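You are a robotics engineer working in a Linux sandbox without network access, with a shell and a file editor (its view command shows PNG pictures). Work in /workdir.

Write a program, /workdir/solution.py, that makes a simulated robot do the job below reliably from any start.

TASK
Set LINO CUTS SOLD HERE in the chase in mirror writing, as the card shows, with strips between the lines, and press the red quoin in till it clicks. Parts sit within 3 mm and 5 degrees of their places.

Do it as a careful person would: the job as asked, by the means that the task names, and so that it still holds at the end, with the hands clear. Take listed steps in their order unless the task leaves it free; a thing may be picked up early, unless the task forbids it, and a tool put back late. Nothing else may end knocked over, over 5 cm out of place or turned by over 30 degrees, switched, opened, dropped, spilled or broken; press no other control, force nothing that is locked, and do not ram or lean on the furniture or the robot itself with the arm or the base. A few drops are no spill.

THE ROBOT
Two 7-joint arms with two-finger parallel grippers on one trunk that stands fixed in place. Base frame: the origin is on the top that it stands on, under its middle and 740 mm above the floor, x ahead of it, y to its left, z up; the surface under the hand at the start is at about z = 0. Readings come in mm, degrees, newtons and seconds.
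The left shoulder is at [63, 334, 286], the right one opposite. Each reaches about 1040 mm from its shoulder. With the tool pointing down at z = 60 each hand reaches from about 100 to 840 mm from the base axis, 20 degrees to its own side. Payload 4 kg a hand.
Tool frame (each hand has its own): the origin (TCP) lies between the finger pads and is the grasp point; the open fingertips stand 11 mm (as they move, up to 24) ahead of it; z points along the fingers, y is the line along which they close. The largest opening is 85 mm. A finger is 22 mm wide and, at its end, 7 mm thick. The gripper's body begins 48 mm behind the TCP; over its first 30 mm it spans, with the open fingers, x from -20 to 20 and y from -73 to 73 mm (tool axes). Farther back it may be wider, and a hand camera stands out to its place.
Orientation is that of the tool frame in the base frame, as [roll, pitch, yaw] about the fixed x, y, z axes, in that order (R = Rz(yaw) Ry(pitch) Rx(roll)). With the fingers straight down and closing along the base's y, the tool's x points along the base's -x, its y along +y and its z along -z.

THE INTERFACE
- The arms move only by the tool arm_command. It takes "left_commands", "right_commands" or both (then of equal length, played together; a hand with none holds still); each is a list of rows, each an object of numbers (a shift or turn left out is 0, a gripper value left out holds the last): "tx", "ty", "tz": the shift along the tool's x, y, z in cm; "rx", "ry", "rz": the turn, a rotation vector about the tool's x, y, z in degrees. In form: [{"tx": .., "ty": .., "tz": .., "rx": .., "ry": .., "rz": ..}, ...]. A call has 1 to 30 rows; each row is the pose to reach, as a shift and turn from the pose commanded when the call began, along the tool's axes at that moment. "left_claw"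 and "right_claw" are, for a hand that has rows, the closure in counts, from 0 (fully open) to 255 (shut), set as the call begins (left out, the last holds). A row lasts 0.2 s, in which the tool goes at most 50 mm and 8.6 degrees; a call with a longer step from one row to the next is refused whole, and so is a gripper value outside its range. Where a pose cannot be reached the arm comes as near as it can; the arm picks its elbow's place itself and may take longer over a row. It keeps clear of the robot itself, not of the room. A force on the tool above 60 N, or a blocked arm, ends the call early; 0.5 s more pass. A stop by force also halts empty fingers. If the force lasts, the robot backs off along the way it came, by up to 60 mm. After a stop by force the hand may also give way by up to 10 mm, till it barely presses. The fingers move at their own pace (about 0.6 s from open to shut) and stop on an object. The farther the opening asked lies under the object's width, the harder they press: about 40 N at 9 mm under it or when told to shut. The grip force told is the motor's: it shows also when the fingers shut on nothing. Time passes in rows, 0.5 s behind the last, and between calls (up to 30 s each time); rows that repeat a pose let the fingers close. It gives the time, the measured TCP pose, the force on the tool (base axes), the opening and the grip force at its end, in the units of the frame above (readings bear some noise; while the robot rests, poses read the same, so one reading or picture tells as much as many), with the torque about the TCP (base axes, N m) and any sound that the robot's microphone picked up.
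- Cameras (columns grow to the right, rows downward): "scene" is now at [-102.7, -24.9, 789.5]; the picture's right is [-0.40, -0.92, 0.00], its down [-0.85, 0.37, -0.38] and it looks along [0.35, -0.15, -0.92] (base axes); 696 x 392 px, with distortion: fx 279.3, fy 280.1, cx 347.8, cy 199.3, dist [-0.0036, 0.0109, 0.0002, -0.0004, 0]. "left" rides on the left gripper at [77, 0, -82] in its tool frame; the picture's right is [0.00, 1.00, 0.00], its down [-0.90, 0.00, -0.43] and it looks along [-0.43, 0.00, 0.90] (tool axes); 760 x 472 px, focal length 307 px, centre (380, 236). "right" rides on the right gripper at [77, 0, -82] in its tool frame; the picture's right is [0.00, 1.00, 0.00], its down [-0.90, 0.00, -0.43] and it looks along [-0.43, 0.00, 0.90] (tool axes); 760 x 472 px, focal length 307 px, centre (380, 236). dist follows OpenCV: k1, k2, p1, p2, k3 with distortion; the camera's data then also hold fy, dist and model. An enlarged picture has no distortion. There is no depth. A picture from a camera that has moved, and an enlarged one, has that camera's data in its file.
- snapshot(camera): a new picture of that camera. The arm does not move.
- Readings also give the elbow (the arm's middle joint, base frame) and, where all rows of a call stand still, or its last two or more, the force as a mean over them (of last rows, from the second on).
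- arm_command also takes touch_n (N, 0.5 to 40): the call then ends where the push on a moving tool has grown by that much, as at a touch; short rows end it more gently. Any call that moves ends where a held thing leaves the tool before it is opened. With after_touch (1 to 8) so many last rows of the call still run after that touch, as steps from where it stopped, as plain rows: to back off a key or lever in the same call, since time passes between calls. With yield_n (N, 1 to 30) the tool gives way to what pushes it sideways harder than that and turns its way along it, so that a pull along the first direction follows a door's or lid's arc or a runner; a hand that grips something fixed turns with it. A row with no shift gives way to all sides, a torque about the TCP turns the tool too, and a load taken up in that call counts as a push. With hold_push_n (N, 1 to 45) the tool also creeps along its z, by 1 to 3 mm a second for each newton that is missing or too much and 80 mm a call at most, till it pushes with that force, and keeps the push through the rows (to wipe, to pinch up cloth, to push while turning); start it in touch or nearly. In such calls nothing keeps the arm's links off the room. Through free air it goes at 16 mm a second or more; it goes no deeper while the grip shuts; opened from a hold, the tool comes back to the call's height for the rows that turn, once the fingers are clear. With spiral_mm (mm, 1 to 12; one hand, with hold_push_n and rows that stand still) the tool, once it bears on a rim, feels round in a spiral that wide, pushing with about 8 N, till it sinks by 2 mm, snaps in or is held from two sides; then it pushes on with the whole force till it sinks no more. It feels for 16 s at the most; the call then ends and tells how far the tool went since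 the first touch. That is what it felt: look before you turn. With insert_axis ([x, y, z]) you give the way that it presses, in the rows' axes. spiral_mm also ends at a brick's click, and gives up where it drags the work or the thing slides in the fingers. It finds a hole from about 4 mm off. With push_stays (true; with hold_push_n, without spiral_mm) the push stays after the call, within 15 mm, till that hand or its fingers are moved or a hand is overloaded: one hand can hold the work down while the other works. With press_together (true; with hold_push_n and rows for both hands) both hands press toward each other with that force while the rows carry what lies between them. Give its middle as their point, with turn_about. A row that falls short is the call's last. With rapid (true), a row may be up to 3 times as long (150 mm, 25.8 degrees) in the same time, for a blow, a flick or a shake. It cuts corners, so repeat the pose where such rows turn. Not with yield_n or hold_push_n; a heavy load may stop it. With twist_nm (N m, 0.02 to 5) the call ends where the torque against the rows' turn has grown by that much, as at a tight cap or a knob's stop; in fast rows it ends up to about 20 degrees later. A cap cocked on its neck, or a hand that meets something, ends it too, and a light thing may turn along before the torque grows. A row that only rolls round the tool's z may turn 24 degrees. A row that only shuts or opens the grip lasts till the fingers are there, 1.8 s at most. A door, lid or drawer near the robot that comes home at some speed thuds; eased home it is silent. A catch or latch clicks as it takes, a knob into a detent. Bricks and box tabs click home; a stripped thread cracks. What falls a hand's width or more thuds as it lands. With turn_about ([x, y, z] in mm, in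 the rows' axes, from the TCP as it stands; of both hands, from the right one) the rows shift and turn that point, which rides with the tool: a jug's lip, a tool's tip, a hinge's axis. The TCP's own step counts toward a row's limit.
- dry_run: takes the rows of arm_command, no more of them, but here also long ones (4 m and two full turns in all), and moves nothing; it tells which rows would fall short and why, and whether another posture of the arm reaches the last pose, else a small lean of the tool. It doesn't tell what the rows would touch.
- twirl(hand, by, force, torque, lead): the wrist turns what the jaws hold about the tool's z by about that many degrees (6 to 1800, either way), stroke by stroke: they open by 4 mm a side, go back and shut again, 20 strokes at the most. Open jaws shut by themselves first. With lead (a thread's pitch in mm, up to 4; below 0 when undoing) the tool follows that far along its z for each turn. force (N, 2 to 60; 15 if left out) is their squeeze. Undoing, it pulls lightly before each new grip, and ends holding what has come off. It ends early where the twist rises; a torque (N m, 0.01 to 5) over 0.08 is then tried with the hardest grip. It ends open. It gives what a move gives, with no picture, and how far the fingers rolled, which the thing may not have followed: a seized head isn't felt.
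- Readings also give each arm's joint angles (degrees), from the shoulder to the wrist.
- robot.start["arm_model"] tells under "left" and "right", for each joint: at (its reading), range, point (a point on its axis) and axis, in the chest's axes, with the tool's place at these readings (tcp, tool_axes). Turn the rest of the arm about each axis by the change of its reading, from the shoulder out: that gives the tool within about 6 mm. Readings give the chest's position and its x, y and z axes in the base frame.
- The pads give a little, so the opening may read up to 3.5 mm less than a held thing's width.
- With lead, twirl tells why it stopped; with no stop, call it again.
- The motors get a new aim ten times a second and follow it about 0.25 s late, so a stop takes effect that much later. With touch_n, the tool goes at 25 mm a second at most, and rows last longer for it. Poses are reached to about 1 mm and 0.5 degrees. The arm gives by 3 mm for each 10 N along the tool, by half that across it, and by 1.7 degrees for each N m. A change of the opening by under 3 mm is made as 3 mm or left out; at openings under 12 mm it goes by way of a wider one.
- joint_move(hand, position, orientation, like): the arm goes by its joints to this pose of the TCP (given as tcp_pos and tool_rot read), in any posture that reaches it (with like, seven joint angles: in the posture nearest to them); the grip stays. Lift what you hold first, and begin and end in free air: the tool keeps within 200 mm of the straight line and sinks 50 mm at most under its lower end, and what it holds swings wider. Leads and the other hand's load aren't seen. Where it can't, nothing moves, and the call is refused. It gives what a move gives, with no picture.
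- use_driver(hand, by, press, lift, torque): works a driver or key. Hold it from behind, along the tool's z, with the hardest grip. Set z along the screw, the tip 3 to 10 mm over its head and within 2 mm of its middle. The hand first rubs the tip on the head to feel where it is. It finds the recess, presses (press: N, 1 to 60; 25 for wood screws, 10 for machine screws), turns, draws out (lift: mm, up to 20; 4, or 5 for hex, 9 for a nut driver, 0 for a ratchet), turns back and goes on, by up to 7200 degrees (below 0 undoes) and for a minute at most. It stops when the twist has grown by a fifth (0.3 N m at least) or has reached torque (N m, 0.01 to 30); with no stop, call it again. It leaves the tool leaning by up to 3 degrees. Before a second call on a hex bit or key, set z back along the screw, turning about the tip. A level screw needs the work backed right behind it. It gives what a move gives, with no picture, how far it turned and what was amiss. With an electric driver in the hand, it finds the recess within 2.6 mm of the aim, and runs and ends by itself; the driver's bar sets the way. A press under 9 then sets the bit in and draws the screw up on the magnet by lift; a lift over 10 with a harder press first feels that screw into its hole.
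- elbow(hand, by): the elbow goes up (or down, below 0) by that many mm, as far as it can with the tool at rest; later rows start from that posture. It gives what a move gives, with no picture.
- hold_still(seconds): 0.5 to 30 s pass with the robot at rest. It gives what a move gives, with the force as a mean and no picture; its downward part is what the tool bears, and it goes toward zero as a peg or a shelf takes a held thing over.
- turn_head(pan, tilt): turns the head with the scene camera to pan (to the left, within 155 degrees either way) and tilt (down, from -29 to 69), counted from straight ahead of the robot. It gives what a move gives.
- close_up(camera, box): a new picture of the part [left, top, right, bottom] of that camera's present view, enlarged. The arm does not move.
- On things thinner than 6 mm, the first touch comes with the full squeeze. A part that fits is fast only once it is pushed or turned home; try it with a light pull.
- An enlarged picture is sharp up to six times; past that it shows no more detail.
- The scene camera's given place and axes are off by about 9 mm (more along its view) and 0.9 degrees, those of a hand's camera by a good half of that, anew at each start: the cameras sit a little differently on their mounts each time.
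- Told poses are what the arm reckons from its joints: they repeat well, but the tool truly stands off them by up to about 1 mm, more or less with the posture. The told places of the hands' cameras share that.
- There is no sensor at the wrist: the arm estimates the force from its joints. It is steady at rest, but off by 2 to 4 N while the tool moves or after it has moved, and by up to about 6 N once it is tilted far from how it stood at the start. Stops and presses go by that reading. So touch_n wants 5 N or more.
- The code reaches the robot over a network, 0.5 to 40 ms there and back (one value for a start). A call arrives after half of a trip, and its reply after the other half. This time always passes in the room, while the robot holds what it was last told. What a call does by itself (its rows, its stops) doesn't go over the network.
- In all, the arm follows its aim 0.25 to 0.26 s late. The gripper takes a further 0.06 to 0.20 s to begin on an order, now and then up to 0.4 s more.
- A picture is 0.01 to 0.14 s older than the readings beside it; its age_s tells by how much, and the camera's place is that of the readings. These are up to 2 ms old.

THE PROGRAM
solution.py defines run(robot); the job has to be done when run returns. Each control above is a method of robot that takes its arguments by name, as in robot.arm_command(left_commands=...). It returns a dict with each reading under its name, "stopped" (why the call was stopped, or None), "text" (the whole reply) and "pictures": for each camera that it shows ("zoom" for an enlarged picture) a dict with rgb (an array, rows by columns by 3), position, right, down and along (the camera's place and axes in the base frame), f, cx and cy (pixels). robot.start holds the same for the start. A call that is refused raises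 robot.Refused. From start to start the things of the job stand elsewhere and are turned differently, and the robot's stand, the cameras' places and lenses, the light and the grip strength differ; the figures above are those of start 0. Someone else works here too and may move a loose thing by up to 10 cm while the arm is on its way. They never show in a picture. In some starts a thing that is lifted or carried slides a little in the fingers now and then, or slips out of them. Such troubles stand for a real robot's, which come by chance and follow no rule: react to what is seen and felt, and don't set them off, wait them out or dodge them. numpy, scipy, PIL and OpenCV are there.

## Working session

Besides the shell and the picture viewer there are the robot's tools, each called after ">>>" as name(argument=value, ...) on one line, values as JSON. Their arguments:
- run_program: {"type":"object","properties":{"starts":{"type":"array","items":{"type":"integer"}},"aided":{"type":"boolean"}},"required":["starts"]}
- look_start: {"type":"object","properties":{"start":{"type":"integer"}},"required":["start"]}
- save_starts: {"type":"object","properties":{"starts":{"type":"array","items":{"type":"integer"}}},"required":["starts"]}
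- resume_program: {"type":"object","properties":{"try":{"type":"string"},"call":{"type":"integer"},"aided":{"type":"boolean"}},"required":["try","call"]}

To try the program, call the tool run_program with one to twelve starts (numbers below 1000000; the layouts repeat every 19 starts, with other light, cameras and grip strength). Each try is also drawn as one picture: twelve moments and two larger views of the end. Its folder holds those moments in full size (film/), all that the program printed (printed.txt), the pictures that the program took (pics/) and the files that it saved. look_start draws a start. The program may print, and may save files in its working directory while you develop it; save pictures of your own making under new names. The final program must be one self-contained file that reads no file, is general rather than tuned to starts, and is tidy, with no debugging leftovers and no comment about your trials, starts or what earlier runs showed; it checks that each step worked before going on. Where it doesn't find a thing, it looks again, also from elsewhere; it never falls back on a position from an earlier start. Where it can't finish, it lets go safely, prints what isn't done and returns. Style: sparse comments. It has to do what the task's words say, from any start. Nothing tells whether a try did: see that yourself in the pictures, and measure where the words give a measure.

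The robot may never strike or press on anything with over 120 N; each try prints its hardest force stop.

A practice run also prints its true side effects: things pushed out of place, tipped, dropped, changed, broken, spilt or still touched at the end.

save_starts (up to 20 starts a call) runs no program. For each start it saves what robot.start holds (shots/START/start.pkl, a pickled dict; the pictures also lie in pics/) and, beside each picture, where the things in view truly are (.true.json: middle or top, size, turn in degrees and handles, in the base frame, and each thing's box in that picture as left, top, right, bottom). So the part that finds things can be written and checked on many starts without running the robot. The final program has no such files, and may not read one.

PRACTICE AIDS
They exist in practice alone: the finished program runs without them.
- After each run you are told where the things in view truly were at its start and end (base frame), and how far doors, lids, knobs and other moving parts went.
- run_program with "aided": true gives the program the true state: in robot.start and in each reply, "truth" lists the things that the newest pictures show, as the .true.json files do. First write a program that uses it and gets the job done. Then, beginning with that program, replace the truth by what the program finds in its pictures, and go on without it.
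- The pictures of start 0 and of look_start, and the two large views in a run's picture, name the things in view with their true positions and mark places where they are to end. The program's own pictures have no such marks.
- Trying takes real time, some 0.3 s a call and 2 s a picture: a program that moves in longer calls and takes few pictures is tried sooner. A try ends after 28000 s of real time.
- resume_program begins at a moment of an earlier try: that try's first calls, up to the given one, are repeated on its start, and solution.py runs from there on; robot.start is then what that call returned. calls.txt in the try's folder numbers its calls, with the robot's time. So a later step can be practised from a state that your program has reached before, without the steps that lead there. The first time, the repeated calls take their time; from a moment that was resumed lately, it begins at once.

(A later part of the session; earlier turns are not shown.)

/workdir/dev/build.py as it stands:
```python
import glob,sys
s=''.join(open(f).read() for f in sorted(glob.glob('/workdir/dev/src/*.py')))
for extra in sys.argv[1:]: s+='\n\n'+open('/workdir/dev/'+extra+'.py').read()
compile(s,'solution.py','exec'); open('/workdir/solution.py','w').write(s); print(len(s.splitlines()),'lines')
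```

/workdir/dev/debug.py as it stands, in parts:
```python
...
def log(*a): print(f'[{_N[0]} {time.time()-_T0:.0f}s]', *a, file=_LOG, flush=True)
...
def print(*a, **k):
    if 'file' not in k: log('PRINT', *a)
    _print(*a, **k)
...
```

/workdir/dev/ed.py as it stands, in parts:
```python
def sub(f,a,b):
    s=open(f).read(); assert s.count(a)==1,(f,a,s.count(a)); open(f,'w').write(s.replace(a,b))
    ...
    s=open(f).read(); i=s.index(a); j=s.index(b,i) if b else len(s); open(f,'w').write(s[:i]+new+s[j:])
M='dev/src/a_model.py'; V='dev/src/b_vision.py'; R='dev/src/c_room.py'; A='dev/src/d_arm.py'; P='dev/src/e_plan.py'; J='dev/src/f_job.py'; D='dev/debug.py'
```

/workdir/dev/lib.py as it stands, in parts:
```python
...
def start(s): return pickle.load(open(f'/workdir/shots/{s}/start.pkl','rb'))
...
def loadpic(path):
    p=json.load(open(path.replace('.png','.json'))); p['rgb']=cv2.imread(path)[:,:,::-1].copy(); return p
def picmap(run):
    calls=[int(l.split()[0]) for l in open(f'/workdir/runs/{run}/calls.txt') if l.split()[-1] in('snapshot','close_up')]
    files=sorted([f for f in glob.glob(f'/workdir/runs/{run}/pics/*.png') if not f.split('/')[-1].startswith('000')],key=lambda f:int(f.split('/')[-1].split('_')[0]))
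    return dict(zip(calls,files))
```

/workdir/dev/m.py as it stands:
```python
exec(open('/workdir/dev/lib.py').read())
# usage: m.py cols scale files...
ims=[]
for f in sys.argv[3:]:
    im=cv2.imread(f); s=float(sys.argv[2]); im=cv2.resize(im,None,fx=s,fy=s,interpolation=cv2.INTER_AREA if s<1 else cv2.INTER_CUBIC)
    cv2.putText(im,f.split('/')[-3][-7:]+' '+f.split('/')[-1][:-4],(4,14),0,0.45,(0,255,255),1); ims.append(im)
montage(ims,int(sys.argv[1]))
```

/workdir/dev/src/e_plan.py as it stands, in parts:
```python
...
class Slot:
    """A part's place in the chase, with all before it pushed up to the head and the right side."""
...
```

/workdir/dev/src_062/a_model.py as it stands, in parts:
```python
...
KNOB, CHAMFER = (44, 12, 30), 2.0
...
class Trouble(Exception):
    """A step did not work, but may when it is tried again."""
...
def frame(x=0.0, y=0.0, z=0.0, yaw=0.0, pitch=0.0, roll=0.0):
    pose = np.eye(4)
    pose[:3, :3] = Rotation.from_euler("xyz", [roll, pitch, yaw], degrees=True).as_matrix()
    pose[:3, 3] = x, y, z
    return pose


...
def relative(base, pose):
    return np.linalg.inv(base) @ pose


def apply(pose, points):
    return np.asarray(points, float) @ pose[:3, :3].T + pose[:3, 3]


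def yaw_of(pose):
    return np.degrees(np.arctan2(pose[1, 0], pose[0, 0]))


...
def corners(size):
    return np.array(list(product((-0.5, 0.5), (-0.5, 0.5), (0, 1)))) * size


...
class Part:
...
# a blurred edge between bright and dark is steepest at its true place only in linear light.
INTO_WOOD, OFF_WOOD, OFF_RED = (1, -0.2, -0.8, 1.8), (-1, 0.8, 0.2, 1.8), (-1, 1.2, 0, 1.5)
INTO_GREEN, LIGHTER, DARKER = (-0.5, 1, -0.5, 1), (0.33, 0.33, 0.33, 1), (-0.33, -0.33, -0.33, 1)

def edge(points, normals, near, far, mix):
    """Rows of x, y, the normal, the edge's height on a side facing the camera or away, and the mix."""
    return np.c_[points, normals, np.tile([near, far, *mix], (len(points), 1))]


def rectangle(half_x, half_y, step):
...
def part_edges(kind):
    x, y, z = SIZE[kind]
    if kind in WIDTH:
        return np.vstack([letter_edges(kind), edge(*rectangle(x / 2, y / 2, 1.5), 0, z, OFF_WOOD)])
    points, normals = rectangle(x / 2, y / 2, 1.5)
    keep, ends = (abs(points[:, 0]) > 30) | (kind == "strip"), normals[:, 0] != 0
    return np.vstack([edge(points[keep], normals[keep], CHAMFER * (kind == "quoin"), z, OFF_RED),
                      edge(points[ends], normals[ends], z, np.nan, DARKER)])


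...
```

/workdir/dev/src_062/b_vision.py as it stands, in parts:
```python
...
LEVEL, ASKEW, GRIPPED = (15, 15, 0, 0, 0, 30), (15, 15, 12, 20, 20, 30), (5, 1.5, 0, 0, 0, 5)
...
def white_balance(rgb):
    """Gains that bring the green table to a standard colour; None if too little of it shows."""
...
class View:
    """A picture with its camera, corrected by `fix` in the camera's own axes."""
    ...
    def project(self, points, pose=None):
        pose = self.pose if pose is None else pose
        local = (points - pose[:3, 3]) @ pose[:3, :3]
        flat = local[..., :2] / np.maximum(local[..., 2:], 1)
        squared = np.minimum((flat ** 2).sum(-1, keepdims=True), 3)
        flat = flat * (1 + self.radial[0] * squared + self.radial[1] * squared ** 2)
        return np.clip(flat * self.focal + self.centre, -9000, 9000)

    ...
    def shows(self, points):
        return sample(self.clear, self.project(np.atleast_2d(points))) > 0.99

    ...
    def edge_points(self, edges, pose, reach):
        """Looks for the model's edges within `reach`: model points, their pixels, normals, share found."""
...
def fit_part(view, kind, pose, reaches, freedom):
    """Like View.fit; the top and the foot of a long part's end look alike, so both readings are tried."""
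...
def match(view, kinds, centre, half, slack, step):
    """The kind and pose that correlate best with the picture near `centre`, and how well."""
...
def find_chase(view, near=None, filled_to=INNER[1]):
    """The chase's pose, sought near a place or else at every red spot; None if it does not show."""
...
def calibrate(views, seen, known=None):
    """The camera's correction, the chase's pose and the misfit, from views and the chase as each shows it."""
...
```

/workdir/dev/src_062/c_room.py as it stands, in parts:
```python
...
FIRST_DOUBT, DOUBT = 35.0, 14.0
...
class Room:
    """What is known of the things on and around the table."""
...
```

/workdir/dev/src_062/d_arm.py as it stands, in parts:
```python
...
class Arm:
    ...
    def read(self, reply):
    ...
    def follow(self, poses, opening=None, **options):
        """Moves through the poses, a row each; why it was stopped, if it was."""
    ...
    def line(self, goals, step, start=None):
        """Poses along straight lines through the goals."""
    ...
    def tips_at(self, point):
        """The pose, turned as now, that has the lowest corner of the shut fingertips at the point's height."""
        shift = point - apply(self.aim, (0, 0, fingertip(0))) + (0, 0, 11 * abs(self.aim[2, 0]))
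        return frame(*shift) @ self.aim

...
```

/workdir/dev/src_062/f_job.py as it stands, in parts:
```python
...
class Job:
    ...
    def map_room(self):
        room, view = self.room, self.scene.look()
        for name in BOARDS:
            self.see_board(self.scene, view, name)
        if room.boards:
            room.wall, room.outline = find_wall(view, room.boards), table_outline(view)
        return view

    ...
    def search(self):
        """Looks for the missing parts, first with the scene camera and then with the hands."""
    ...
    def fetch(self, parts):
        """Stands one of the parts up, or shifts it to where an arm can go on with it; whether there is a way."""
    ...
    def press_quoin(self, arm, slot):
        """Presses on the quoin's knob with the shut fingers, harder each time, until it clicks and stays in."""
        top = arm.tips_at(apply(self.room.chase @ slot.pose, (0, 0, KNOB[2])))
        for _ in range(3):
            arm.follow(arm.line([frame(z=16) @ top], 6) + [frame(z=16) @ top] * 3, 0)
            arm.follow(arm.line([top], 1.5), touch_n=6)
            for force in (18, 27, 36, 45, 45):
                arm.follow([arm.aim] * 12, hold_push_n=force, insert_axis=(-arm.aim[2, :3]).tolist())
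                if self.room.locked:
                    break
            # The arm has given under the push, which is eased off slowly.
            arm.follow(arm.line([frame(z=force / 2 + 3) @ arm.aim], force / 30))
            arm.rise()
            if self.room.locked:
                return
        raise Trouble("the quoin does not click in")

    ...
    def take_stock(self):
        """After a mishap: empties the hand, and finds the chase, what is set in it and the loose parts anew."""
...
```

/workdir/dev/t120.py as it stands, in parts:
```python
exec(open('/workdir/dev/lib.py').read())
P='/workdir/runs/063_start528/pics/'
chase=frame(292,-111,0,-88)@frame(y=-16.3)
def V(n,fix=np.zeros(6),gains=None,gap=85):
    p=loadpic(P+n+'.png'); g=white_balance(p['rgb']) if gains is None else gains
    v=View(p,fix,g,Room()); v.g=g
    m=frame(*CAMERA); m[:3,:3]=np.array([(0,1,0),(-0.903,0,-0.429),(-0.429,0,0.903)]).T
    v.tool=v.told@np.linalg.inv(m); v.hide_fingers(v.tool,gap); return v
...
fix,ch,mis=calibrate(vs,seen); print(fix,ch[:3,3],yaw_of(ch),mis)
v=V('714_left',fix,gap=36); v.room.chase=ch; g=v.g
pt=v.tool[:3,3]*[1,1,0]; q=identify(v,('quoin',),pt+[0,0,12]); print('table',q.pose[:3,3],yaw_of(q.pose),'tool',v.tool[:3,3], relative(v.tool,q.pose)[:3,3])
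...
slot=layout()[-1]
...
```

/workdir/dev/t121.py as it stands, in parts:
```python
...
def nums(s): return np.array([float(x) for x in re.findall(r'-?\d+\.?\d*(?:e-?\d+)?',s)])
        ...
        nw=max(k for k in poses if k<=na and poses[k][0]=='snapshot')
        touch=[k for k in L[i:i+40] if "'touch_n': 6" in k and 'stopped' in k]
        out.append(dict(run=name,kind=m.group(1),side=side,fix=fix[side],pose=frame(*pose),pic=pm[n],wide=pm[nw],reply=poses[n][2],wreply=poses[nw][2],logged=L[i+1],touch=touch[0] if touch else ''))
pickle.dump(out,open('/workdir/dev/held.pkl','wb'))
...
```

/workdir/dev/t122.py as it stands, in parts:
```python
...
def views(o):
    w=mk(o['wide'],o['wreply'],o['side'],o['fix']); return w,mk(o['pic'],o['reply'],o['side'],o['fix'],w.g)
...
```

```bash
cd /workdir && python3 - <<'EOF'
s=open('dev/t121.py').read()
s=s.replace("        touch=[k","""        def state(n):
            for k in L[:i+1][::-1]:
                m2=re.match(r'\\[(\\d+) \\d+s\\]\\s+%s \\d+ .*?(\\[[-\\d., ]+\\]) (\\[[-\\d., ]+\\]) F \\[.*?\\] gap ([-\\d.]+)'%side[0],k)
                if m2 and int(m2.group(1))<n: return {side+'_tcp_pos':nums(m2.group(2)),side+'_tool_rot':nums(m2.group(3)),side+'_finger_gap':float(m2.group(4))}
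        touch=[k""").replace("reply=poses[n][2],wreply=poses[nw][2]","reply=state(n),wreply=state(nw)")
open('dev/t121.py','w').write(s)
EOF
python3 dev/t121.py | head -1; python3 dev/t122.py | tail -70
```

```text
Counter({'strip': 360, 'quoin': 120})
048_start315 [-0.9   0.04  8.   -0.99  0.02  8.  ]  [-0.33 
048_start340 [-0.84  0.03  8.   -0.68  0.04  8.  ]  [ 0.46 
048_start346 [-1.94  0.04  8.   -2.    0.06  8.  ]  [-1.58 
049_start364 [-1.56  0.01  8.   -1.55  0.01  8.  ]  [ 0.29 
049_start364 [-0.77  0.01  8.   -1.23  0.01  8.  ]  [ 0.24 
049_start365 [-2.02  0.06  8.   -2.    0.04  8.  ]  [ 0.7  
049_start366 [-0.85  0.01  8.   -0.72  0.01  8.  ]  [-0.03 
049_start367 [-1.08  0.02  8.   -0.78  0.03  8.  ]  [ 0.19 
049_start368 [-1.81  0.02  8.   -0.92  0.02  8.  ]  [-0.19 
049_start370 [-1.27  0.02  8.   -1.61  0.05  8.  ]  [ 0.96 
049_start371 [-1.07  0.04  8.   -1.03  0.02  8.  ]  [ 0.05 
049_start372 [-1.5   0.02  8.   -1.11  0.04  8.  ]  [-0.08 
049_start373 [-0.67  0.02  8.   -0.87  0.04  8.  ]  [ 0.16 
049_start374 [-0.76  0.01  8.   -0.31  0.02  8.  ]  [ 0.3  
049_start375 [-1.99  0.01  8.   -1.9   0.05  8.  ]  [-1.51 
056_start377 [-0.65  0.01  8.   -1.04  0.03  8.  ]  [-0.37 
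056_start378 [-1.7   0.03  8.   -1.63  0.04  8.  ]  [ 0.93 
056_start379 [-0.68  0.04  8.   -0.75  0.02  8.  ]  [0.05 0
056_start380 [-1.72  0.03  8.   -1.17  0.07  8.  ]  [ 0.97 
056_start381 [-1.2   0.02  8.   -1.09  0.07  8.  ]  [-0.11 
056_start382 [-2.95  0.03  8.   -2.25  0.02  8.  ]  [ 1.48 
056_start383 [-0.9   0.02  8.   -1.06  0.01  8.  ]  [ 0.37 
056_start384 [-0.7   0.03  8.   -0.92  0.02  8.  ]  [0.23 0
056_start384 [-1.27  0.03  8.   -1.55  0.03  8.  ]  [ 0.98 
056_start385 [-0.42  0.03  8.   -0.44  0.07  8.  ]  [ 0.02 
056_start386 [-1.49  0.03  8.   -0.65  0.03  8.  ]  [ 0.22 
056_start388 [-1.73  0.02  8.   -0.56  0.18  8.  ]  [-0.33 
058_start389 [-0.93  0.06  8.   -2.12  0.03  8.  ]  [ 1.66 
058_start390 [-1.9   0.04  8.   -1.7   0.02  8.  ]  [-0.2  
058_start391 [-1.1   0.03  8.   -0.84  0.1   8.  ]  [-0.04 
058_start392 [-2.99  0.03  8.   -2.39  0.07  8.  ]  [ 1.6  
058_start393 [-1.88  0.01  8.   -1.97  0.01  8.  ]  [-1.81 
058_start393 [-1.27  0.08  8.   -0.6   0.01  8.  ]  [0.19 0
058_start394 [-1.01  0.01  8.   -1.4   0.02  8.  ]  [ 0.21 
058_start395 [-2.49  0.02  8.   -1.54  0.02  8.  ]  [ 1.06 
058_start396 [-0.73  0.03  8.   -0.92  0.02  8.  ]  [-0.29 
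058_start402 [-1.03  0.02  8.   -1.34  0.02  8.  ]  [ 1.   
058_start404 [-0.95  0.02  8.   -1.1   0.01  8.  ]  [ 0.78 
058_start406 [-0.99  0.15  8.   -0.21  0.02  8.  ]  [ 0.19 
059_start397 [-1.41  0.09  8.   -0.88  0.02  8.  ]  [-0.33 
059_start398 [-1.17  0.04  8.    0.02  0.04  8.  ]  [-0.19 
059_start399 [-0.7   0.03  8.   -0.25  0.04  8.  ]  [ 0.17 
059_start400 [-0.66  0.03  8.   -1.18  0.07  8.  ]  [-0.71 
059_start403 [-0.68  0.02  8.   -0.8   0.02  8.  ]  [ 0.19 
059_start414 [-0.84  0.03  8.   -1.38  0.07  8.  ]  [ 0.15 
059_start421 [-0.77  0.02  8.   -0.69  0.02  8.  ]  [-0.   
059_start426 [-1.31  0.04  8.   -1.3   0.02  8.  ]  [-0.05 
059_start445 [-1.88  0.01  8.   -0.61  0.05  8.  ]  [-0.3  
059_start464 [-1.56  0.04  8.   -0.66  0.02  8.  ]  [-0.14 
059_start483 [-1.19  0.06  8.   -1.01  0.03  8.  ]  [-0.12 
061_start500 [-1.33  0.02  8.   -1.07  0.06  8.  ]  [-1.01 
061_start501 [-2.59  0.06  8.   -1.87  0.04  8.  ]  [-1.55 
061_start502 [-0.76  0.03  8.   -0.87  0.03  8.  ]  [ 0.57 
061_start503 [-0.57  0.03  8.   -0.5   0.04  8.  ]  [-0.05 
061_start504 [-1.1   0.04  8.   -0.78  0.02  8.  ]  [-0.07 
061_start504 [-0.8   0.03  8.   -1.49  0.03  8.  ]  [-0.46 
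061_start505 [-2.32  0.05  8.   -2.11  0.01  8.  ]  [ 0.97 
061_start506 [-0.72  0.02  8.   -0.66  0.04  8.  ]  [-0.13 
061_start507 [-0.43  0.03  8.   -0.51  0.01  8.  ]  [-0.11 
061_start508 [-1.25  0.02  8.   -0.85  0.03  8.  ]  [ 0.12 
061_start509 [-0.9   0.02  8.   -1.11  0.06  8.  ]  [ 0.06 
061_start510 [-0.83  0.04  8.   -0.09  0.03  8.  ]  [ 0.46 
061_start511 [-0.78  0.03  8.   -0.52  0.03  8.  ]  [-0.19 
[[-3.44  0.01  8.   -3.04  0.    8.  ]
 [-2.25  0.01  8.   -2.01  0.01  8.  ]
 [-1.5   0.02  8.   -1.23  0.02  8.  ]
 [-0.99  0.03  8.   -0.9   0.03  8.  ]
 [-0.76  0.04  8.   -0.64  0.04  8.  ]
 [-0.54  0.08  8.   -0.21  0.07  8.  ]
 [ 0.21  0.17  8.    0.02  0.22  8.  ]]
```

```bash
cd /workdir && cat dev/ed.py; python3 - <<'EOF'
p='dev/src/a_model.py'; s=open(p).read()
old='''    return np.vstack([edge(points[keep], normals[keep], CHAMFER * (kind == "quoin"), z, OFF_RED),
                      edge(points[ends], normals[ends], z, np.nan, DARKER)])
'''
new='''    edges = [edge(points[keep], normals[keep], CHAMFER * (kind == "quoin"), z, OFF_RED),
             edge(points[ends], normals[ends], z, np.nan, DARKER)]
    if kind == "quoin":
        # The knob is rounded, so its far end shows a little short.
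        points, normals = rectangle(KNOB[0] / 2 - 0.7, KNOB[1] / 2, 0.6)
        ends = normals[:, 0] != 0
        edges.append(edge(points[ends], normals[ends], np.nan, KNOB[2], INTO_RED))
    return np.vstack(edges)
'''
assert old in s; s=s.replace(old,new)
old='''INTO_WOOD, OFF_WOOD, OFF_RED = (1, -0.2, -0.8, 1.8), (-1, 0.8, 0.2, 1.8), (-1, 1.2, 0, 1.5)
'''
new='''INTO_WOOD, OFF_WOOD = (1, -0.2, -0.8, 1.8), (-1, 0.8, 0.2, 1.8)
INTO_RED, OFF_RED = (1, -1.2, 0, 1.5), (-1, 1.2, 0, 1.5)
'''
assert old in s; s=s.replace(old,new)
open(p,'w').write(s)
EOF
cat > dev/t123.py <<'EOF'
__name__='x'
exec(open('/workdir/dev/t122.py').read())
new_edges=part_edges; E=new_edges('quoin'); isk=(E[:,5]==30); old_e=E[~isk]; kn=E[isk]
def knob(v,pose):
    model,pix,across,vis=v.edge_points(kn,pose,3.5)
    if len(model)<3: return np.nan
    p0=v.project(apply(pose,model)); p1=v.project(apply(pose,model*[22.3/21.3,1,1]))
    return np.median(((pix-p0)*across).sum(1)/((p1-p0)*across).sum(1))
R={'old':[],'new':[]}; Q=[o for o in D if o['kind']=='quoin']
for o in Q:
    w,z=views(o)
    for name,e in (('old',old_e),('new',E)):
        part_edges=lambda kind: e
        p,s=fit_part(w,'quoin',o['pose'],(4,2,1.2),LEVEL)
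        h,sh=fit_part(z,'quoin',p,(3,2,1,0.6),GRIPPED)
        R[name].append([relative(p,h)[0,3],knob(w,p),knob(z,h),s,sh])
for name in R:
    r=np.array(R[name]); print(name,'shift, knob wide, knob held, share wide, share held'); print(np.nanpercentile(r,[0,2,10,50,90,98,100],axis=0), np.nanstd(r,axis=0))
for o,a,b in zip(Q,R['old'],R['new']):
    if abs(b[0])>1 or abs(b[2])>0.8 or b[4]<0.6: print(o['run'],np.array(a),np.array(b))
EOF
python3 dev/t123.py; python3 dev/t120.py | sed -n 2,9p
```

```text
def sub(f,a,b):
    s=open(f).read(); assert s.count(a)==1,(f,a,s.count(a)); open(f,'w').write(s.replace(a,b))
def between(f,a,b,new):
    s=open(f).read(); i=s.index(a); j=s.index(b,i) if b else len(s); open(f,'w').write(s[:i]+new+s[j:])
M='dev/src/a_model.py'; V='dev/src/b_vision.py'; R='dev/src/c_room.py'; A='dev/src/d_arm.py'; P='dev/src/e_plan.py'; J='dev/src/f_job.py'; D='dev/debug.py'
old shift, knob wide, knob held, share wide, share held
[[-2.1  -2.25 -1.69  0.7   0.62]
 [-1.5  -1.73 -0.88  0.74  0.66]
 [-0.5  -1.14 -0.54  0.85  0.78]
 [ 0.1  -0.25  0.01  0.85  0.83]
 [ 0.94  0.03  0.28  0.95  1.  ]
 [ 1.31  0.22  0.54  1.    1.  ]
 [ 1.93  0.31  0.59  1.    1.  ]] [0.61 0.5  0.37 0.05 0.09]
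new shift, knob wide, knob held, share wide, share held
[[-0.9  -1.21 -0.81  0.61  0.64]
 [-0.64 -1.12 -0.72  0.7   0.68]
 [-0.45 -0.74 -0.48  0.72  0.75]
 [ 0.03 -0.08  0.01  0.88  0.87]
 [ 0.43  0.07  0.24  0.96  1.  ]
 [ 0.74  0.12  0.53  1.    1.  ]
 [ 1.74  0.16  0.59  1.    1.  ]] [0.37 0.32 0.28 0.08 0.08]
058_start389 [ 1.93 -0.54  0.23  0.85  0.83] [ 1.74 -0.37  0.2   0.87  0.87]
058_start390 [-0.2  -1.22 -0.82  0.85  1.  ] [-0.16 -1.17 -0.81  0.71  0.76]
table [ 276.39 -250.38    0.  ] 59.92400973869366 tool [ 275.39 -248.11   87.83] [ 1.86 -2.02 87.79]
tool at grip [ 276.16 -250.58   46.83] [-0.32 -0.42 46.81]
first [-0.22 -0.02  0.    0.    0.   -0.04] 0.7058823529411765
0 [-0.22 -0.02  0.    0.    0.   -0.05] 0.71
-1.6 [-2.49 -0.06  0.    0.    0.   -0.11] 0.47
1.6 [ 0.61 -0.13  0.    0.    0.   -0.21] 0.44
-3.2 [-2.49 -0.06  0.    0.    0.   -0.1 ] 0.47
3.2 [ 1.91 -0.04  0.    0.    0.   -0.07] 0.48
```

```bash
cd /workdir && python3 - <<'EOF'
exec(open('dev/ed.py').read())
sub(J,'''        top = arm.tips_at(apply(self.room.chase @ slot.pose, (0, 0, KNOB[2])))
''','''        place = self.room.chase @ slot.pose
        top = arm.tips_at(apply(place, (0, 0, KNOB[2])))
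''')
sub(J,'''            arm.follow(arm.line([top], 1.5), touch_n=6)
''','''            arm.follow(arm.line([top], 1.5), touch_n=6)
            proud = arm.aim[2, 3] - top[2, 3]
            if proud > 4:
                # No press would get it in, so it is taken out to be set anew.
                self.room.loose.append(Part("quoin", frame(z=proud) @ place))
                self.fetch(self.room.loose[-1:])
                raise Trouble("the quoin had caught on the rim")
''')
EOF
cat > dev/t124.py <<'EOF'
exec(open('/workdir/dev/lib.py').read())
src=open('/workdir/dev/t120.py').read()
exec(src[src.index("P='/work"):src.index("v=V('714")])
vs=[V(f'{n:03d}_right') for n in (88,91,94,98,100)]
seen=[find_chase(v,chase) for v in vs]
fr,ch,mis=calibrate(vs,seen); print(fr,ch[:3,3],yaw_of(ch),mis)
s=loadpic(P+'106_scene.png'); g=white_balance(s['rgb']); z=View(loadpic(P+'105_zoom.png'),np.zeros(6),g,Room())
a=find_chase(z,ch); fs=calibrate([z],[a],ch)[0]; print(fs)
EOF
python3 dev/t124.py
cat > dev/t125.py <<'EOF'
# quoin identification in scene close-ups: old against new edges
exec(open('/workdir/dev/lib.py').read())
import re,os
def nums(s): return np.array([float(x) for x in re.findall(r'-?\d+\.?\d*(?:e-?\d+)?',s)])
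E=part_edges('quoin'); old_e=E[E[:,5]!=30]; rows=[]
for run in sorted(glob.glob('/workdir/runs/05[689]*')+glob.glob('/workdir/runs/061*')):
    name=run.split('/')[-1]
    if not os.path.exists(run+'/poses.pkl'): continue
    L=open(run+'/log.txt').read(); pm=picmap(name); poses=pickle.load(open(run+'/poses.pkl','rb'))
    if set(pm)!=set(poses): continue
    m=re.search(r'get_bearings -> scene \[(.*?)\]',L); q=re.search(r'approach (?:left|right) quoin \[(.*?)\]',L)
    if not m or not q: continue
    fix=nums(m.group(1)); pose=frame(*nums(q.group(1))); n0=int(re.search(r'\[(\d+) \d+s\] look_around scene',L).group(1))+1
    g=white_balance(loadpic(pm[n0])['rgb']); n=n0+1
    while n in poses and poses[n][0]=='close_up':
        v=View(loadpic(pm[n]),fix,g,Room()); n+=1
        if v.shows(apply(pose,corners((130,60,12)))).all():
            r=[]
            for e in (old_e,E):
                part_edges=lambda kind: e
                p,s=fit_part(v,'quoin',pose,(4,2,1.2),LEVEL); r.append(s)
            rows.append(r); break
rows=np.array(rows); print(len(rows)); print(np.percentile(rows,[0,5,10,25,50,100],axis=0), (rows<0.55).sum(0))
EOF
python3 dev/t125.py
```

```text
[-0.46 -0.41  1.68 -0.26  0.39  0.21] [ 273.46 -103.61    0.  ] -90.55351138787611 0.26128291445663104
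[-1.1   5.16  5.89  0.27 -0.71 -0.21] [ 271.66 -105.91    0.  ] -90.50542653346697 0.25148629030276765
[-0.64  1.01 -5.89  0.2   0.36  0.31]
45
[[0.   0.1 ]
 [0.14 0.13]
 [0.27 0.25]
 [0.35 0.31]
 [0.44 0.37]
 [1.   0.95]] [30 31]
```

```bash
cd /workdir && grep -c "survey quoin" runs/061*/log.txt | tr '\n' ' '; grep -h -m1 "look_around ->" runs/061*/log.txt | grep -o "quoin([^)]*)" | tr '\n' ' '
cat > dev/res528.py <<'EOF'
def _bearings(self):
    r = self.room
    self.left.camera.fix = np.array([-0.46, -0.41, 1.68, -0.26, 0.39, 0.21]); self.right.camera.fix = np.array([-1.1, 5.16, 5.89, 0.27, -0.71, -0.21])
    self.scene.fix = np.array([-0.64, 1.01, -5.89, 0.2, 0.36, 0.31]); self.left.calibrated = self.right.calibrated = True
    r.chase = frame(273.5, -105.5, 0, -90.5); self.map_room()
    r.done = self.slots[:19]; r.doubt = DOUBT
    for a in self.arms: a.parked = True
    self.take_stock()
Job.get_bearings = _bearings
EOF
python3 dev/build.py debug res528
```

```text
runs/061_start500/log.txt:0 runs/061_start501/log.txt:1 runs/061_start502/log.txt:1 runs/061_start503/log.txt:1 runs/061_start504/log.txt:2 runs/061_start505/log.txt:1 runs/061_start506/log.txt:0 runs/061_start507/log.txt:0 runs/061_start508/log.txt:0 runs/061_start509/log.txt:2 runs/061_start510/log.txt:1 runs/061_start511/log.txt:0 quoin(358,-207,70) quoin(348,-316,-8,z11,s90) quoin(416,-499,-68,z11,s90) quoin(733,140,163) quoin(333,-236,174,z11,s90) quoin(386,-451,18,z11,s90) quoin(795,63,20) quoin(756,-332,140) quoin(331,-154,65) quoin(446,-409,76,z11,s90) quoin(327,-186,150,z11,s90) quoin(769,178,3) 2242 lines
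```

>>> resume_program(try="063_start528", call=703)

```text
start 528: the program ran to its end; ended at 1460 s after 70 calls; force stops 0; side effects: none; picture: runs/065_start528/film.png
truly, at the start (base frame, mm): type chase middle [340.0, -153.0, 9.0], turned -90.0 degrees; letter i block middle [226.0, -257.0, 12.0], turned -148.0 degrees; letter n block middle [266.0, 2.0, 12.0], turned 138.0 degrees; letter o block middle [248.0, -375.0, 12.0], turned -44.0 degrees; spacing strip middle [361.0, 31.0, 6.0], turned -102.0 degrees; letter c block middle [119.0, -127.0, 12.0], turned 79.0 degrees; letter u block middle [223.0, 61.0, 12.0], turned -102.0 degrees; letter t block middle [444.0, -273.0, 12.0], turned -120.0 degrees; letter s block middle [174.0, 134.0, 12.0], turned 152.0 degrees; spacing strip middle [382.0, 175.0, 6.0], turned 60.0 degrees; letter s block middle [205.0, 258.0, 12.0], turned -124.0 degrees; letter o block middle [331.0, -567.0, 12.0], turned 122.0 degrees; letter l block middle [457.0, -52.0, 12.0], turned -48.0 degrees; letter d block middle [345.0, -263.0, 12.0], turned 19.0 degrees; spacing strip middle [393.0, -289.0, 6.0], turned -93.0 degrees; letter h block middle [442.0, 37.0, 12.0], turned 80.0 degrees
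truly, at the end (base frame, mm): type chase middle [290.0, -104.0, 9.0], turned -90.0 degrees; letter l block middle [262.0, -93.0, 18.0], turned -90.0 degrees; letter i block middle [354.0, -123.0, 18.0], turned 90.0 degrees; letter n block middle [354.0, -99.0, 18.0], turned 90.0 degrees; letter o block middle [262.0, -119.0, 18.0], turned 90.0 degrees; spacing strip middle [331.0, -105.0, 12.0], turned 90.0 degrees; letter c block middle [308.0, -142.0, 18.0], turned -90.0 degrees; letter u block middle [308.0, -116.0, 18.0], turned -90.0 degrees; letter t block middle [308.0, -89.0, 18.0], turned -90.0 degrees; letter s block middle [308.0, -66.0, 18.0], turned -90.0 degrees; spacing strip middle [285.0, -105.0, 12.0], turned -90.0 degrees; letter s block middle [262.0, -144.0, 18.0], turned 90.0 degrees; letter o block middle [354.0, -69.0, 18.0], turned -90.0 degrees; letter l block middle [354.0, -143.0, 18.0], turned -90.0 degrees; letter d block middle [262.0, -68.0, 18.0], turned -90.0 degrees; spacing strip middle [239.0, -105.0, 12.0], turned 90.0 degrees
Trying again: the quoin had caught on the rim.
Done: the lines are set and the quoin has clicked in.
calls 70, 1308 s
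```

```bash
cd /workdir && cut -c1-220 runs/065_start528/log.txt | grep -v "^\[[0-9]* [0-9]*s\]     elbow" | head -90; python3 dev/m.py 3 0.7 $(ls runs/065_start528/pics/*_left.png runs/065_start528/pics/*_right.png | sort -t/ -k4 -n | tail -9)
```

```text
[1 1166s] take_stock 
[1 1166s] empty_hand 
[2 1168s] look_around scene
[4 1170s] identify_stray quoin [ 186. -147.   12.]
[4 1170s]   SET quoin [0. 0. 0.] 0 
[4 1170s] identify_stray -> quoin [ 189.9 -106.7    6.   -90.4] slant 0.0
[4 1170s] look_around -> 1 quoin(190,-107,-90,z6,s0) unclear []
[5 1173s]     l 17 {'left_claw': 1} [493.8, 356.7, 257.2] [-179.9, -0.1, -15.1] F [0.1, 0.6, -0.6] gap 84.7 q [12 20 22 92 -8 69 26] 
[6 1175s]     l 17 {'left_claw': 1} [270.9, -106.3, 143.5] [-179.8, 0.0, -15.1] F [1.2, -0.2, 0.5] gap 84.7 q [ 69  33   8  93  -5  54 -45] 
[7 1176s]   SET H [-0.21 -1.59 -0.19] 0.97 
[7 1176s]   SET E [-0.41 -1.48 -0.16] 0.98 
[7 1176s]   SET R [-0.56 -1.52 -0.39] 0.95 
[7 1176s]   SET E [-0.92 -1.33 -0.51] 0.94 
[7 1176s] look_around left
[9 1180s] identify_stray wood [ -78. -120.   12.]
[9 1180s] identify_stray strip [ 180. -111.   12.]
[9 1180s] identify_stray quoin [ 174. -150.   12.]
[9 1180s]   SET quoin [ 0.  0. -0.] 0 NO
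[9 1180s] identify_stray quoin [180. -69.  12.]
[9 1180s]   SET quoin [ 0.  0. -0.] 0 NO
[9 1180s] look_around -> 0  unclear [[-78.0, -120.0], [180.0, -111.0], [174.0, -150.0], [180.0, -69.0]]
[9 1180s] take_stock -> done 19
[9 1180s] search ['quoin']
[10 1183s]     l 17  [500.9, 372.6, 261.1] [-179.9, 0.1, -15.1] F [0.7, -0.6, 1.5] gap 84.7 q [ 9 21 21 90 -8 70 28] 
[11 1186s]     l 17  [163.9, 716.7, 380.2] [-179.9, 0.2, -15.1] F [1.4, -0.9, 0.0] gap 84.7 q [-39  14  48  81 -10  90 101] 
[11 1186s] look_around scene
[13 1188s] identify_stray quoin [ 186. -147.   12.]
[13 1188s]   SET quoin [ 0.  0. -0.] 0 
[13 1188s] identify_stray -> quoin [ 190.3 -104.5    6.   -90.3] slant 0.0
[13 1188s] look_around -> 1 quoin(190,-105,-90,z6,s0) unclear []
[14 1191s]     l 17  [478.1, 322.0, 230.0] [179.7, 0.2, -53.9] F [1.4, -0.1, -0.6] gap 84.7 q [11 20 14 98 -5 64 58] 
[15 1193s]     l 17  [190.4, -104.5, 88.6] [-180.0, 0.2, -90.1] F [1.5, -0.3, 0.5] gap 84.7 q [ 70  35  -5 102   5  43  13] 
[17 1195s]     l 7 {'left_claw': 255} [190.5, -106.2, 75.4] [-180.0, 0.2, -90.1] F [2.2, 0.8, 1.0] gap 0.0 q [ 70  37  -5 102   5  41  13] 
[18 1198s]     l 12 {'touch_n': 6} [190.7, -106.7, 67.5] [-180.0, 0.2, -90.1] F [1.8, -0.3, 2.0] gap 0.0 q [ 70  38  -5 103   5  40  12] {'stopped': "stopped in row 10 (left hand): the force on the tool changed by as muc
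[18 1198s] fetch quoin
[19 1200s]     l 3  [190.3, -106.4, 79.8] [-180.0, 0.1, -90.1] F [1.5, -0.7, -1.5] gap 0.0 q [ 70  36  -5 102   5  42  12] 
[20 1203s]     l 17  [489.2, 336.4, 228.8] [179.7, -0.2, -52.8] F [0.6, -0.7, 0.6] gap 0.0 q [ 8 21 12 96 -5 64 59] 
[21 1206s]     l 17  [164.4, 716.7, 378.6] [-179.8, 0.0, -15.0] F [1.8, -1.6, -1.1] gap 0.0 q [-42  13  44  81  -9  89 100] 
[22 1209s] approach left quoin [ 190.  -106.6   13.   -90.3] tool [ 190. -107.   62.   90.    0.    0.] open 36
[23 1213s]     l 17 {'left_claw': 148} [478.9, 320.9, 236.6] [-179.7, 0.0, -53.8] F [2.9, 0.4, -0.2] gap 36.0 q [10 19 12 98 -4 64 57] 
[24 1215s]     l 17 {'left_claw': 148} [188.8, -107.0, 104.2] [179.8, -0.1, -90.4] F [-0.5, 0.5, 0.6] gap 36.0 q [ 68  34  -8 101   6  45  11] 
[25 1216s] approach -> True [ 190.  -106.6   13.   -90.3] slant 0.0
[26 1216s]     l 3  [189.4, -106.3, 90.2] [179.8, -0.1, -90.3] F [2.5, 0.3, 2.0] gap 36.0 q [ 68  36  -8 102   7  43  11] 
[27 1217s]     l 8 {'touch_n': 8} [189.5, -106.8, 62.0] [179.8, -0.1, -90.3] F [0.1, -0.3, 0.9] gap 36.0 q [ 68  38  -8 103   7  39  10] 
[28 1220s]     l 3 {'left_claw': 255} [189.4, -106.8, 61.9] [179.8, -0.1, -90.4] F [0.1, -0.1, 1.3] gap 11.9 q [ 68  38  -8 103   7  39  10] 
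[28 1220s] put_down 
[29 1222s]     l 4  [189.9, -106.8, 92.0] [179.8, -0.2, -90.4] F [1.0, 0.5, -1.3] gap 11.9 q [ 67  35  -9 102   7  43  11] 
[30 1227s]     l 18  [177.2, -183.8, 92.7] [177.8, 1.0, -49.1] F [0.5, 1.0, -0.8] gap 11.9 q [ 77  42   2  87  -5  51 -23] 
[31 1231s]     l 18  [275.3, -250.1, 91.1] [179.7, -0.4, -0.1] F [1.3, 0.3, 0.2] gap 11.9 q [ 77  53  16  64 -14  64 -61] 
[32 1233s]     l 4  [274.8, -250.5, 60.9] [179.7, -0.4, -0.1] F [1.3, 0.3, 0.8] gap 11.9 q [ 77  55  16  66 -14  61 -61] 
[33 1234s]     l 7 {'touch_n': 6} [274.4, -250.5, 55.2] [179.7, 0.0, -0.2] F [1.4, 1.0, -2.3] gap 11.9 q [ 76  56  15  66 -14  60 -60] {'stopped': "stopped in row 7 (left hand): the force on the tool changed by as much a
[34 1235s]     l 3 {'left_claw': 184} [274.5, -250.5, 55.3] [179.7, 0.0, -0.2] F [1.6, 1.0, -1.6] gap 24.1 q [ 76  56  15  66 -14  60 -60] 
[35 1236s]     l 4  [274.4, -250.3, 79.8] [179.6, 0.0, -0.2] F [1.6, 0.2, -0.4] gap 24.1 q [ 77  54  15  65 -14  63 -61] 
[35 1236s] put_down -> [ 275. -250.    0.    0.] slant 0
[35 1236s] PRINT Trying again: the quoin had caught on the rim.
[35 1236s] take_stock 
[35 1236s] empty_hand 
[36 1239s]     l 20  [560.3, 338.7, 228.5] [179.8, 0.0, -7.1] F [1.4, 0.2, 1.3] gap 24.1 q [ 10  30  18  82 -10  69  16] 
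[37 1242s]     l 20  [162.6, 715.7, 381.8] [180.0, 0.1, -15.0] F [0.5, -2.7, -0.5] gap 24.1 q [-44  13  41  81  -8  90 100] 
[38 1242s] look_around scene
[39 1244s] look_around -> 1 quoin(275,-250,0) unclear []
[40 1247s]     l 17 {'left_claw': 1} [493.0, 356.6, 261.3] [180.0, -0.1, -15.0] F [1.4, 0.0, 1.9] gap 84.7 q [ 8 19 16 92 -6 69 24] 
[41 1249s]     l 17 {'left_claw': 1} [270.4, -106.7, 144.6] [-179.9, 0.0, -14.9] F [0.5, 0.7, 0.6] gap 84.7 q [ 66  33   2  93  -2  54 -48] 
[42 1250s]   SET H [-0.2  -1.37  0.01] 0.95 
[42 1250s]   SET E [-0.35 -1.26  0.04] 0.99 
[42 1250s]   SET R [-0.54 -1.4  -0.46] 0.95 
[42 1250s]   SET E [-1.06 -1.46 -0.37] 0.84 
[42 1250s] look_around left
[44 1253s] identify_stray wood [ -78. -105.   12.]
[44 1253s] identify_stray strip [ 177. -123.   12.]
[44 1253s] look_around -> 1 quoin(277,-252,-1) unclear [[-78.0, -105.0], [177.0, -123.0]]
[44 1253s] take_stock -> done 19
[44 1253s] approach left quoin [ 276.5 -252.2    0.    -0.8] tool [ 277. -252.   48.  179.   -0.    0.] open 36
[45 1255s]     l 7 {'left_claw': 148} [276.4, -252.1, 88.7] [-179.9, -0.3, -0.6] F [0.0, -0.1, 0.0] gap 35.1 q [ 72  54   6  63  -5  64 -66] 
[46 1256s] approach -> True [ 276.4 -251.    -0.    -0.8] slant 0.0
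[47 1257s]     l 3  [276.4, -250.6, 75.3] [-179.9, -0.3, -0.6] F [1.4, -0.3, 1.0] gap 35.1 q [ 72  54   6  64  -5  62 -66] 
[48 1258s]     l 8 {'touch_n': 8} [276.7, -250.6, 47.2] [-179.9, 0.1, -1.0] F [1.1, 0.5, 0.5] gap 35.1 q [ 72  56   6  65  -6  59 -65] 
[49 1259s]     l 3 {'left_claw': 255} [276.6, -250.7, 47.1] [-179.9, 0.1, -1.0] F [1.2, 0.5, 0.4] gap 11.9 q [ 72  56   6  65  -6  59 -65] 
[49 1259s] place quoin
[50 1260s]   HELD first quoin [ 1.38  0.38  0.   -0.    0.   -0.26] [0.33]
[51 1262s]     l 5  [276.2, -250.8, 89.6] [180.0, 0.0, -1.0] F [-0.1, -1.1, -0.7] gap 11.9 q [ 72  53   6  63  -5  64 -65] 
[52 1266s]     l 13  [147.2, -53.3, 93.5] [178.2, -1.0, -16.4] F [1.1, -1.4, -0.8] gap 11.9 q [ 78  28   1 116  -1  34 -60] 
[53 1269s]     l 13  [187.3, -100.4, 88.6] [179.9, 0.1, -90.0] F [1.5, -0.2, -1.2] gap 11.9 q [ 60  37 -20 103  17  44   1] 
[55 1270s]   HELD later quoin [ 0.31  0.13  0.04  0.08 -0.   -0.09] [0.71, 0.71, 0.44, 0.42, 0.15, 0.0, 0.0, 0.0]
[56 1271s]     l 3  [187.3, -104.7, 78.8] [-180.0, 0.5, -90.0] F [2.2, -0.2, -0.5] gap 11.9 q [ 61  38 -19 102  17  43   1] 
[57 1278s]     l 17 {'touch_n': 12} [190.4, -104.9, 56.8] [-180.0, 1.0, -90.0] F [1.7, -0.7, 1.3] gap 11.9 q [ 61  41 -18 102  18  41   0] 
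[58 1279s]     l 3 {'left_claw': 196} [190.5, -104.9, 56.9] [-180.0, 1.0, -90.0] F [1.8, -0.5, 2.0] gap 20.0 q [ 61  41 -18 102  18  41   0] 
[59 1280s]     l 2  [190.0, -104.8, 66.9] [-180.0, 1.0, -90.0] F [1.7, -0.1, -1.0] gap 20.0 q [ 61  40 -19 102  18  42   1] 
[60 1281s]     l 6 {'left_claw': 255} [190.2, -107.1, 77.0] [-180.0, 1.0, -90.0] F [1.0, -0.8, -0.5] gap 0.0 q [ 61  39 -19 101  18  44   1] 
[61 1284s]     l 12 {'touch_n': 6} [189.8, -106.8, 61.5] [-180.0, 1.0, -90.0] F [0.6, 1.1, 2.0] gap 0.0 q [ 61  40 -18 102  18  42   0] {'stopped': "stopped in row 12 (left hand): the force on the tool changed by as muchls: cannot access 'runs/065_start528/pics/*_right.png': No such file or directory
```

View /workdir/pics/a.png

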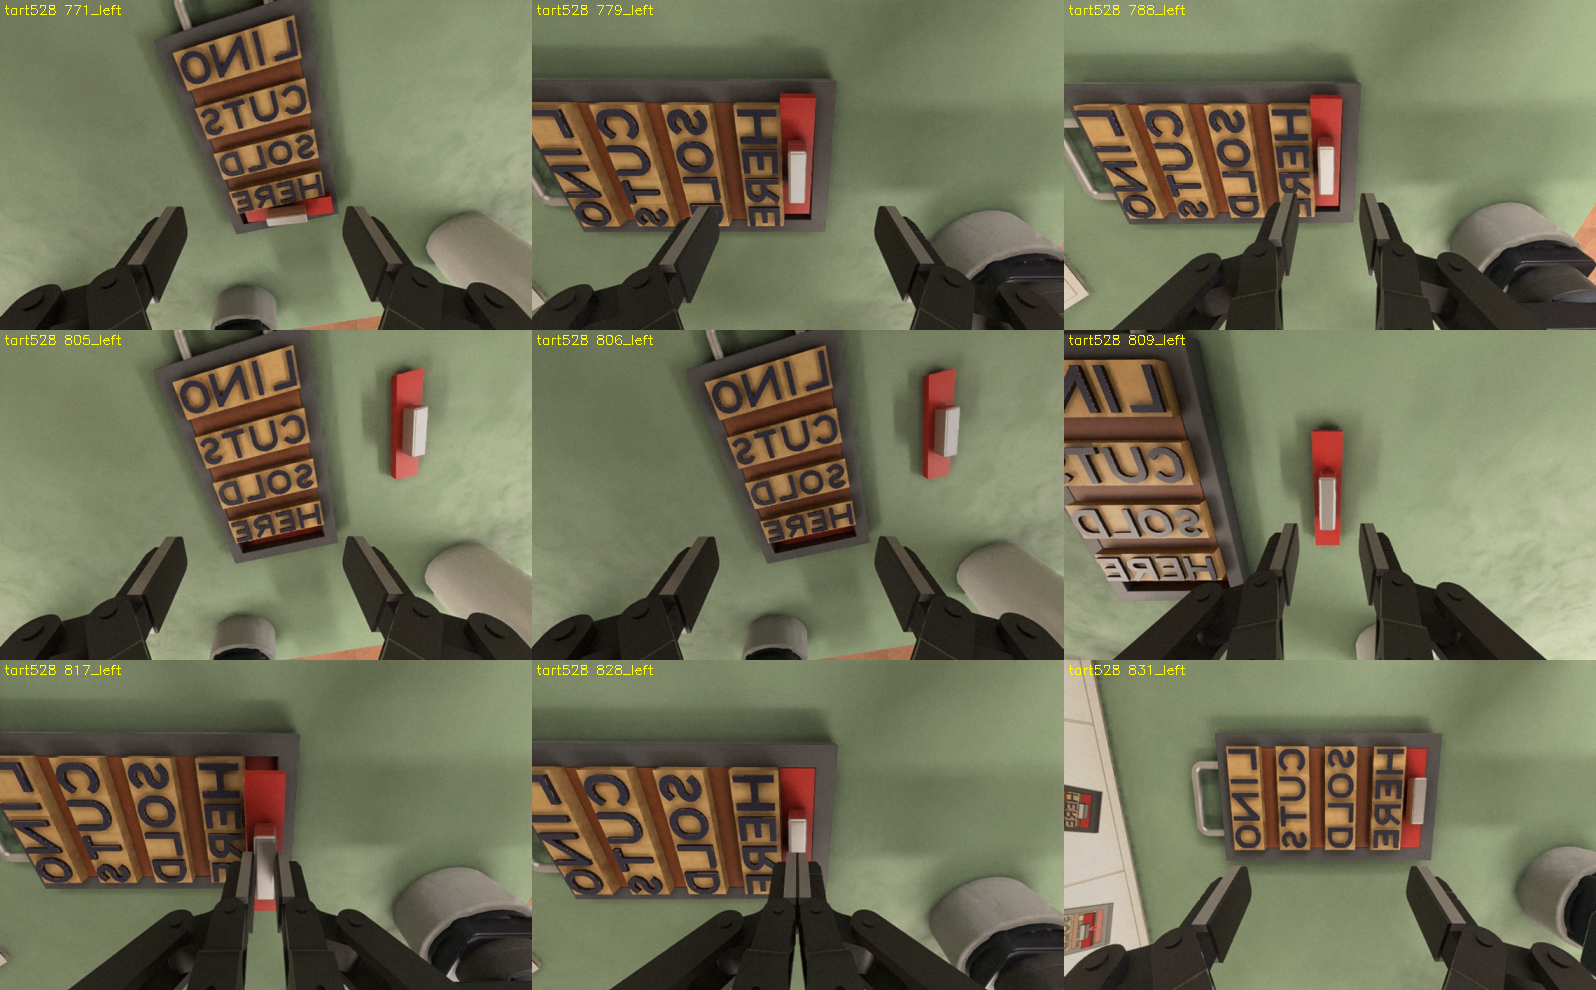

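```bash
cd /workdir && cp -r dev/src dev/src_066 && cat > dev/askew.py <<'EOF'
_way = Slot.way_in; _LEFT = [1]; _SEED = [0]
_OFFS = [(4.5, 0), (-4.5, 0), (3.3, 0), (-3.3, 0), (0, -3.5), (7, 0), (-7, 0), (3.5, -2.5)]
def _way_in(self):
    poses = _way(self)
    if self.kind == 'quoin' and _LEFT[0]:
        _LEFT[0] -= 1; off = _OFFS[_SEED[0] % len(_OFFS)]; print('misaimed by', off)
        poses = [frame(*off) @ p for p in poses[:-1]] + [frame(*off, 2) @ poses[-1]]
    return poses
Slot.way_in = _way_in
_run2 = run
def run(robot):
    _SEED[0] = int(robot.start['pictures']['scene']['rgb'].astype(int).sum()); _run2(robot)
EOF
python3 dev/build.py debug askew
```

```text
2245 lines
```

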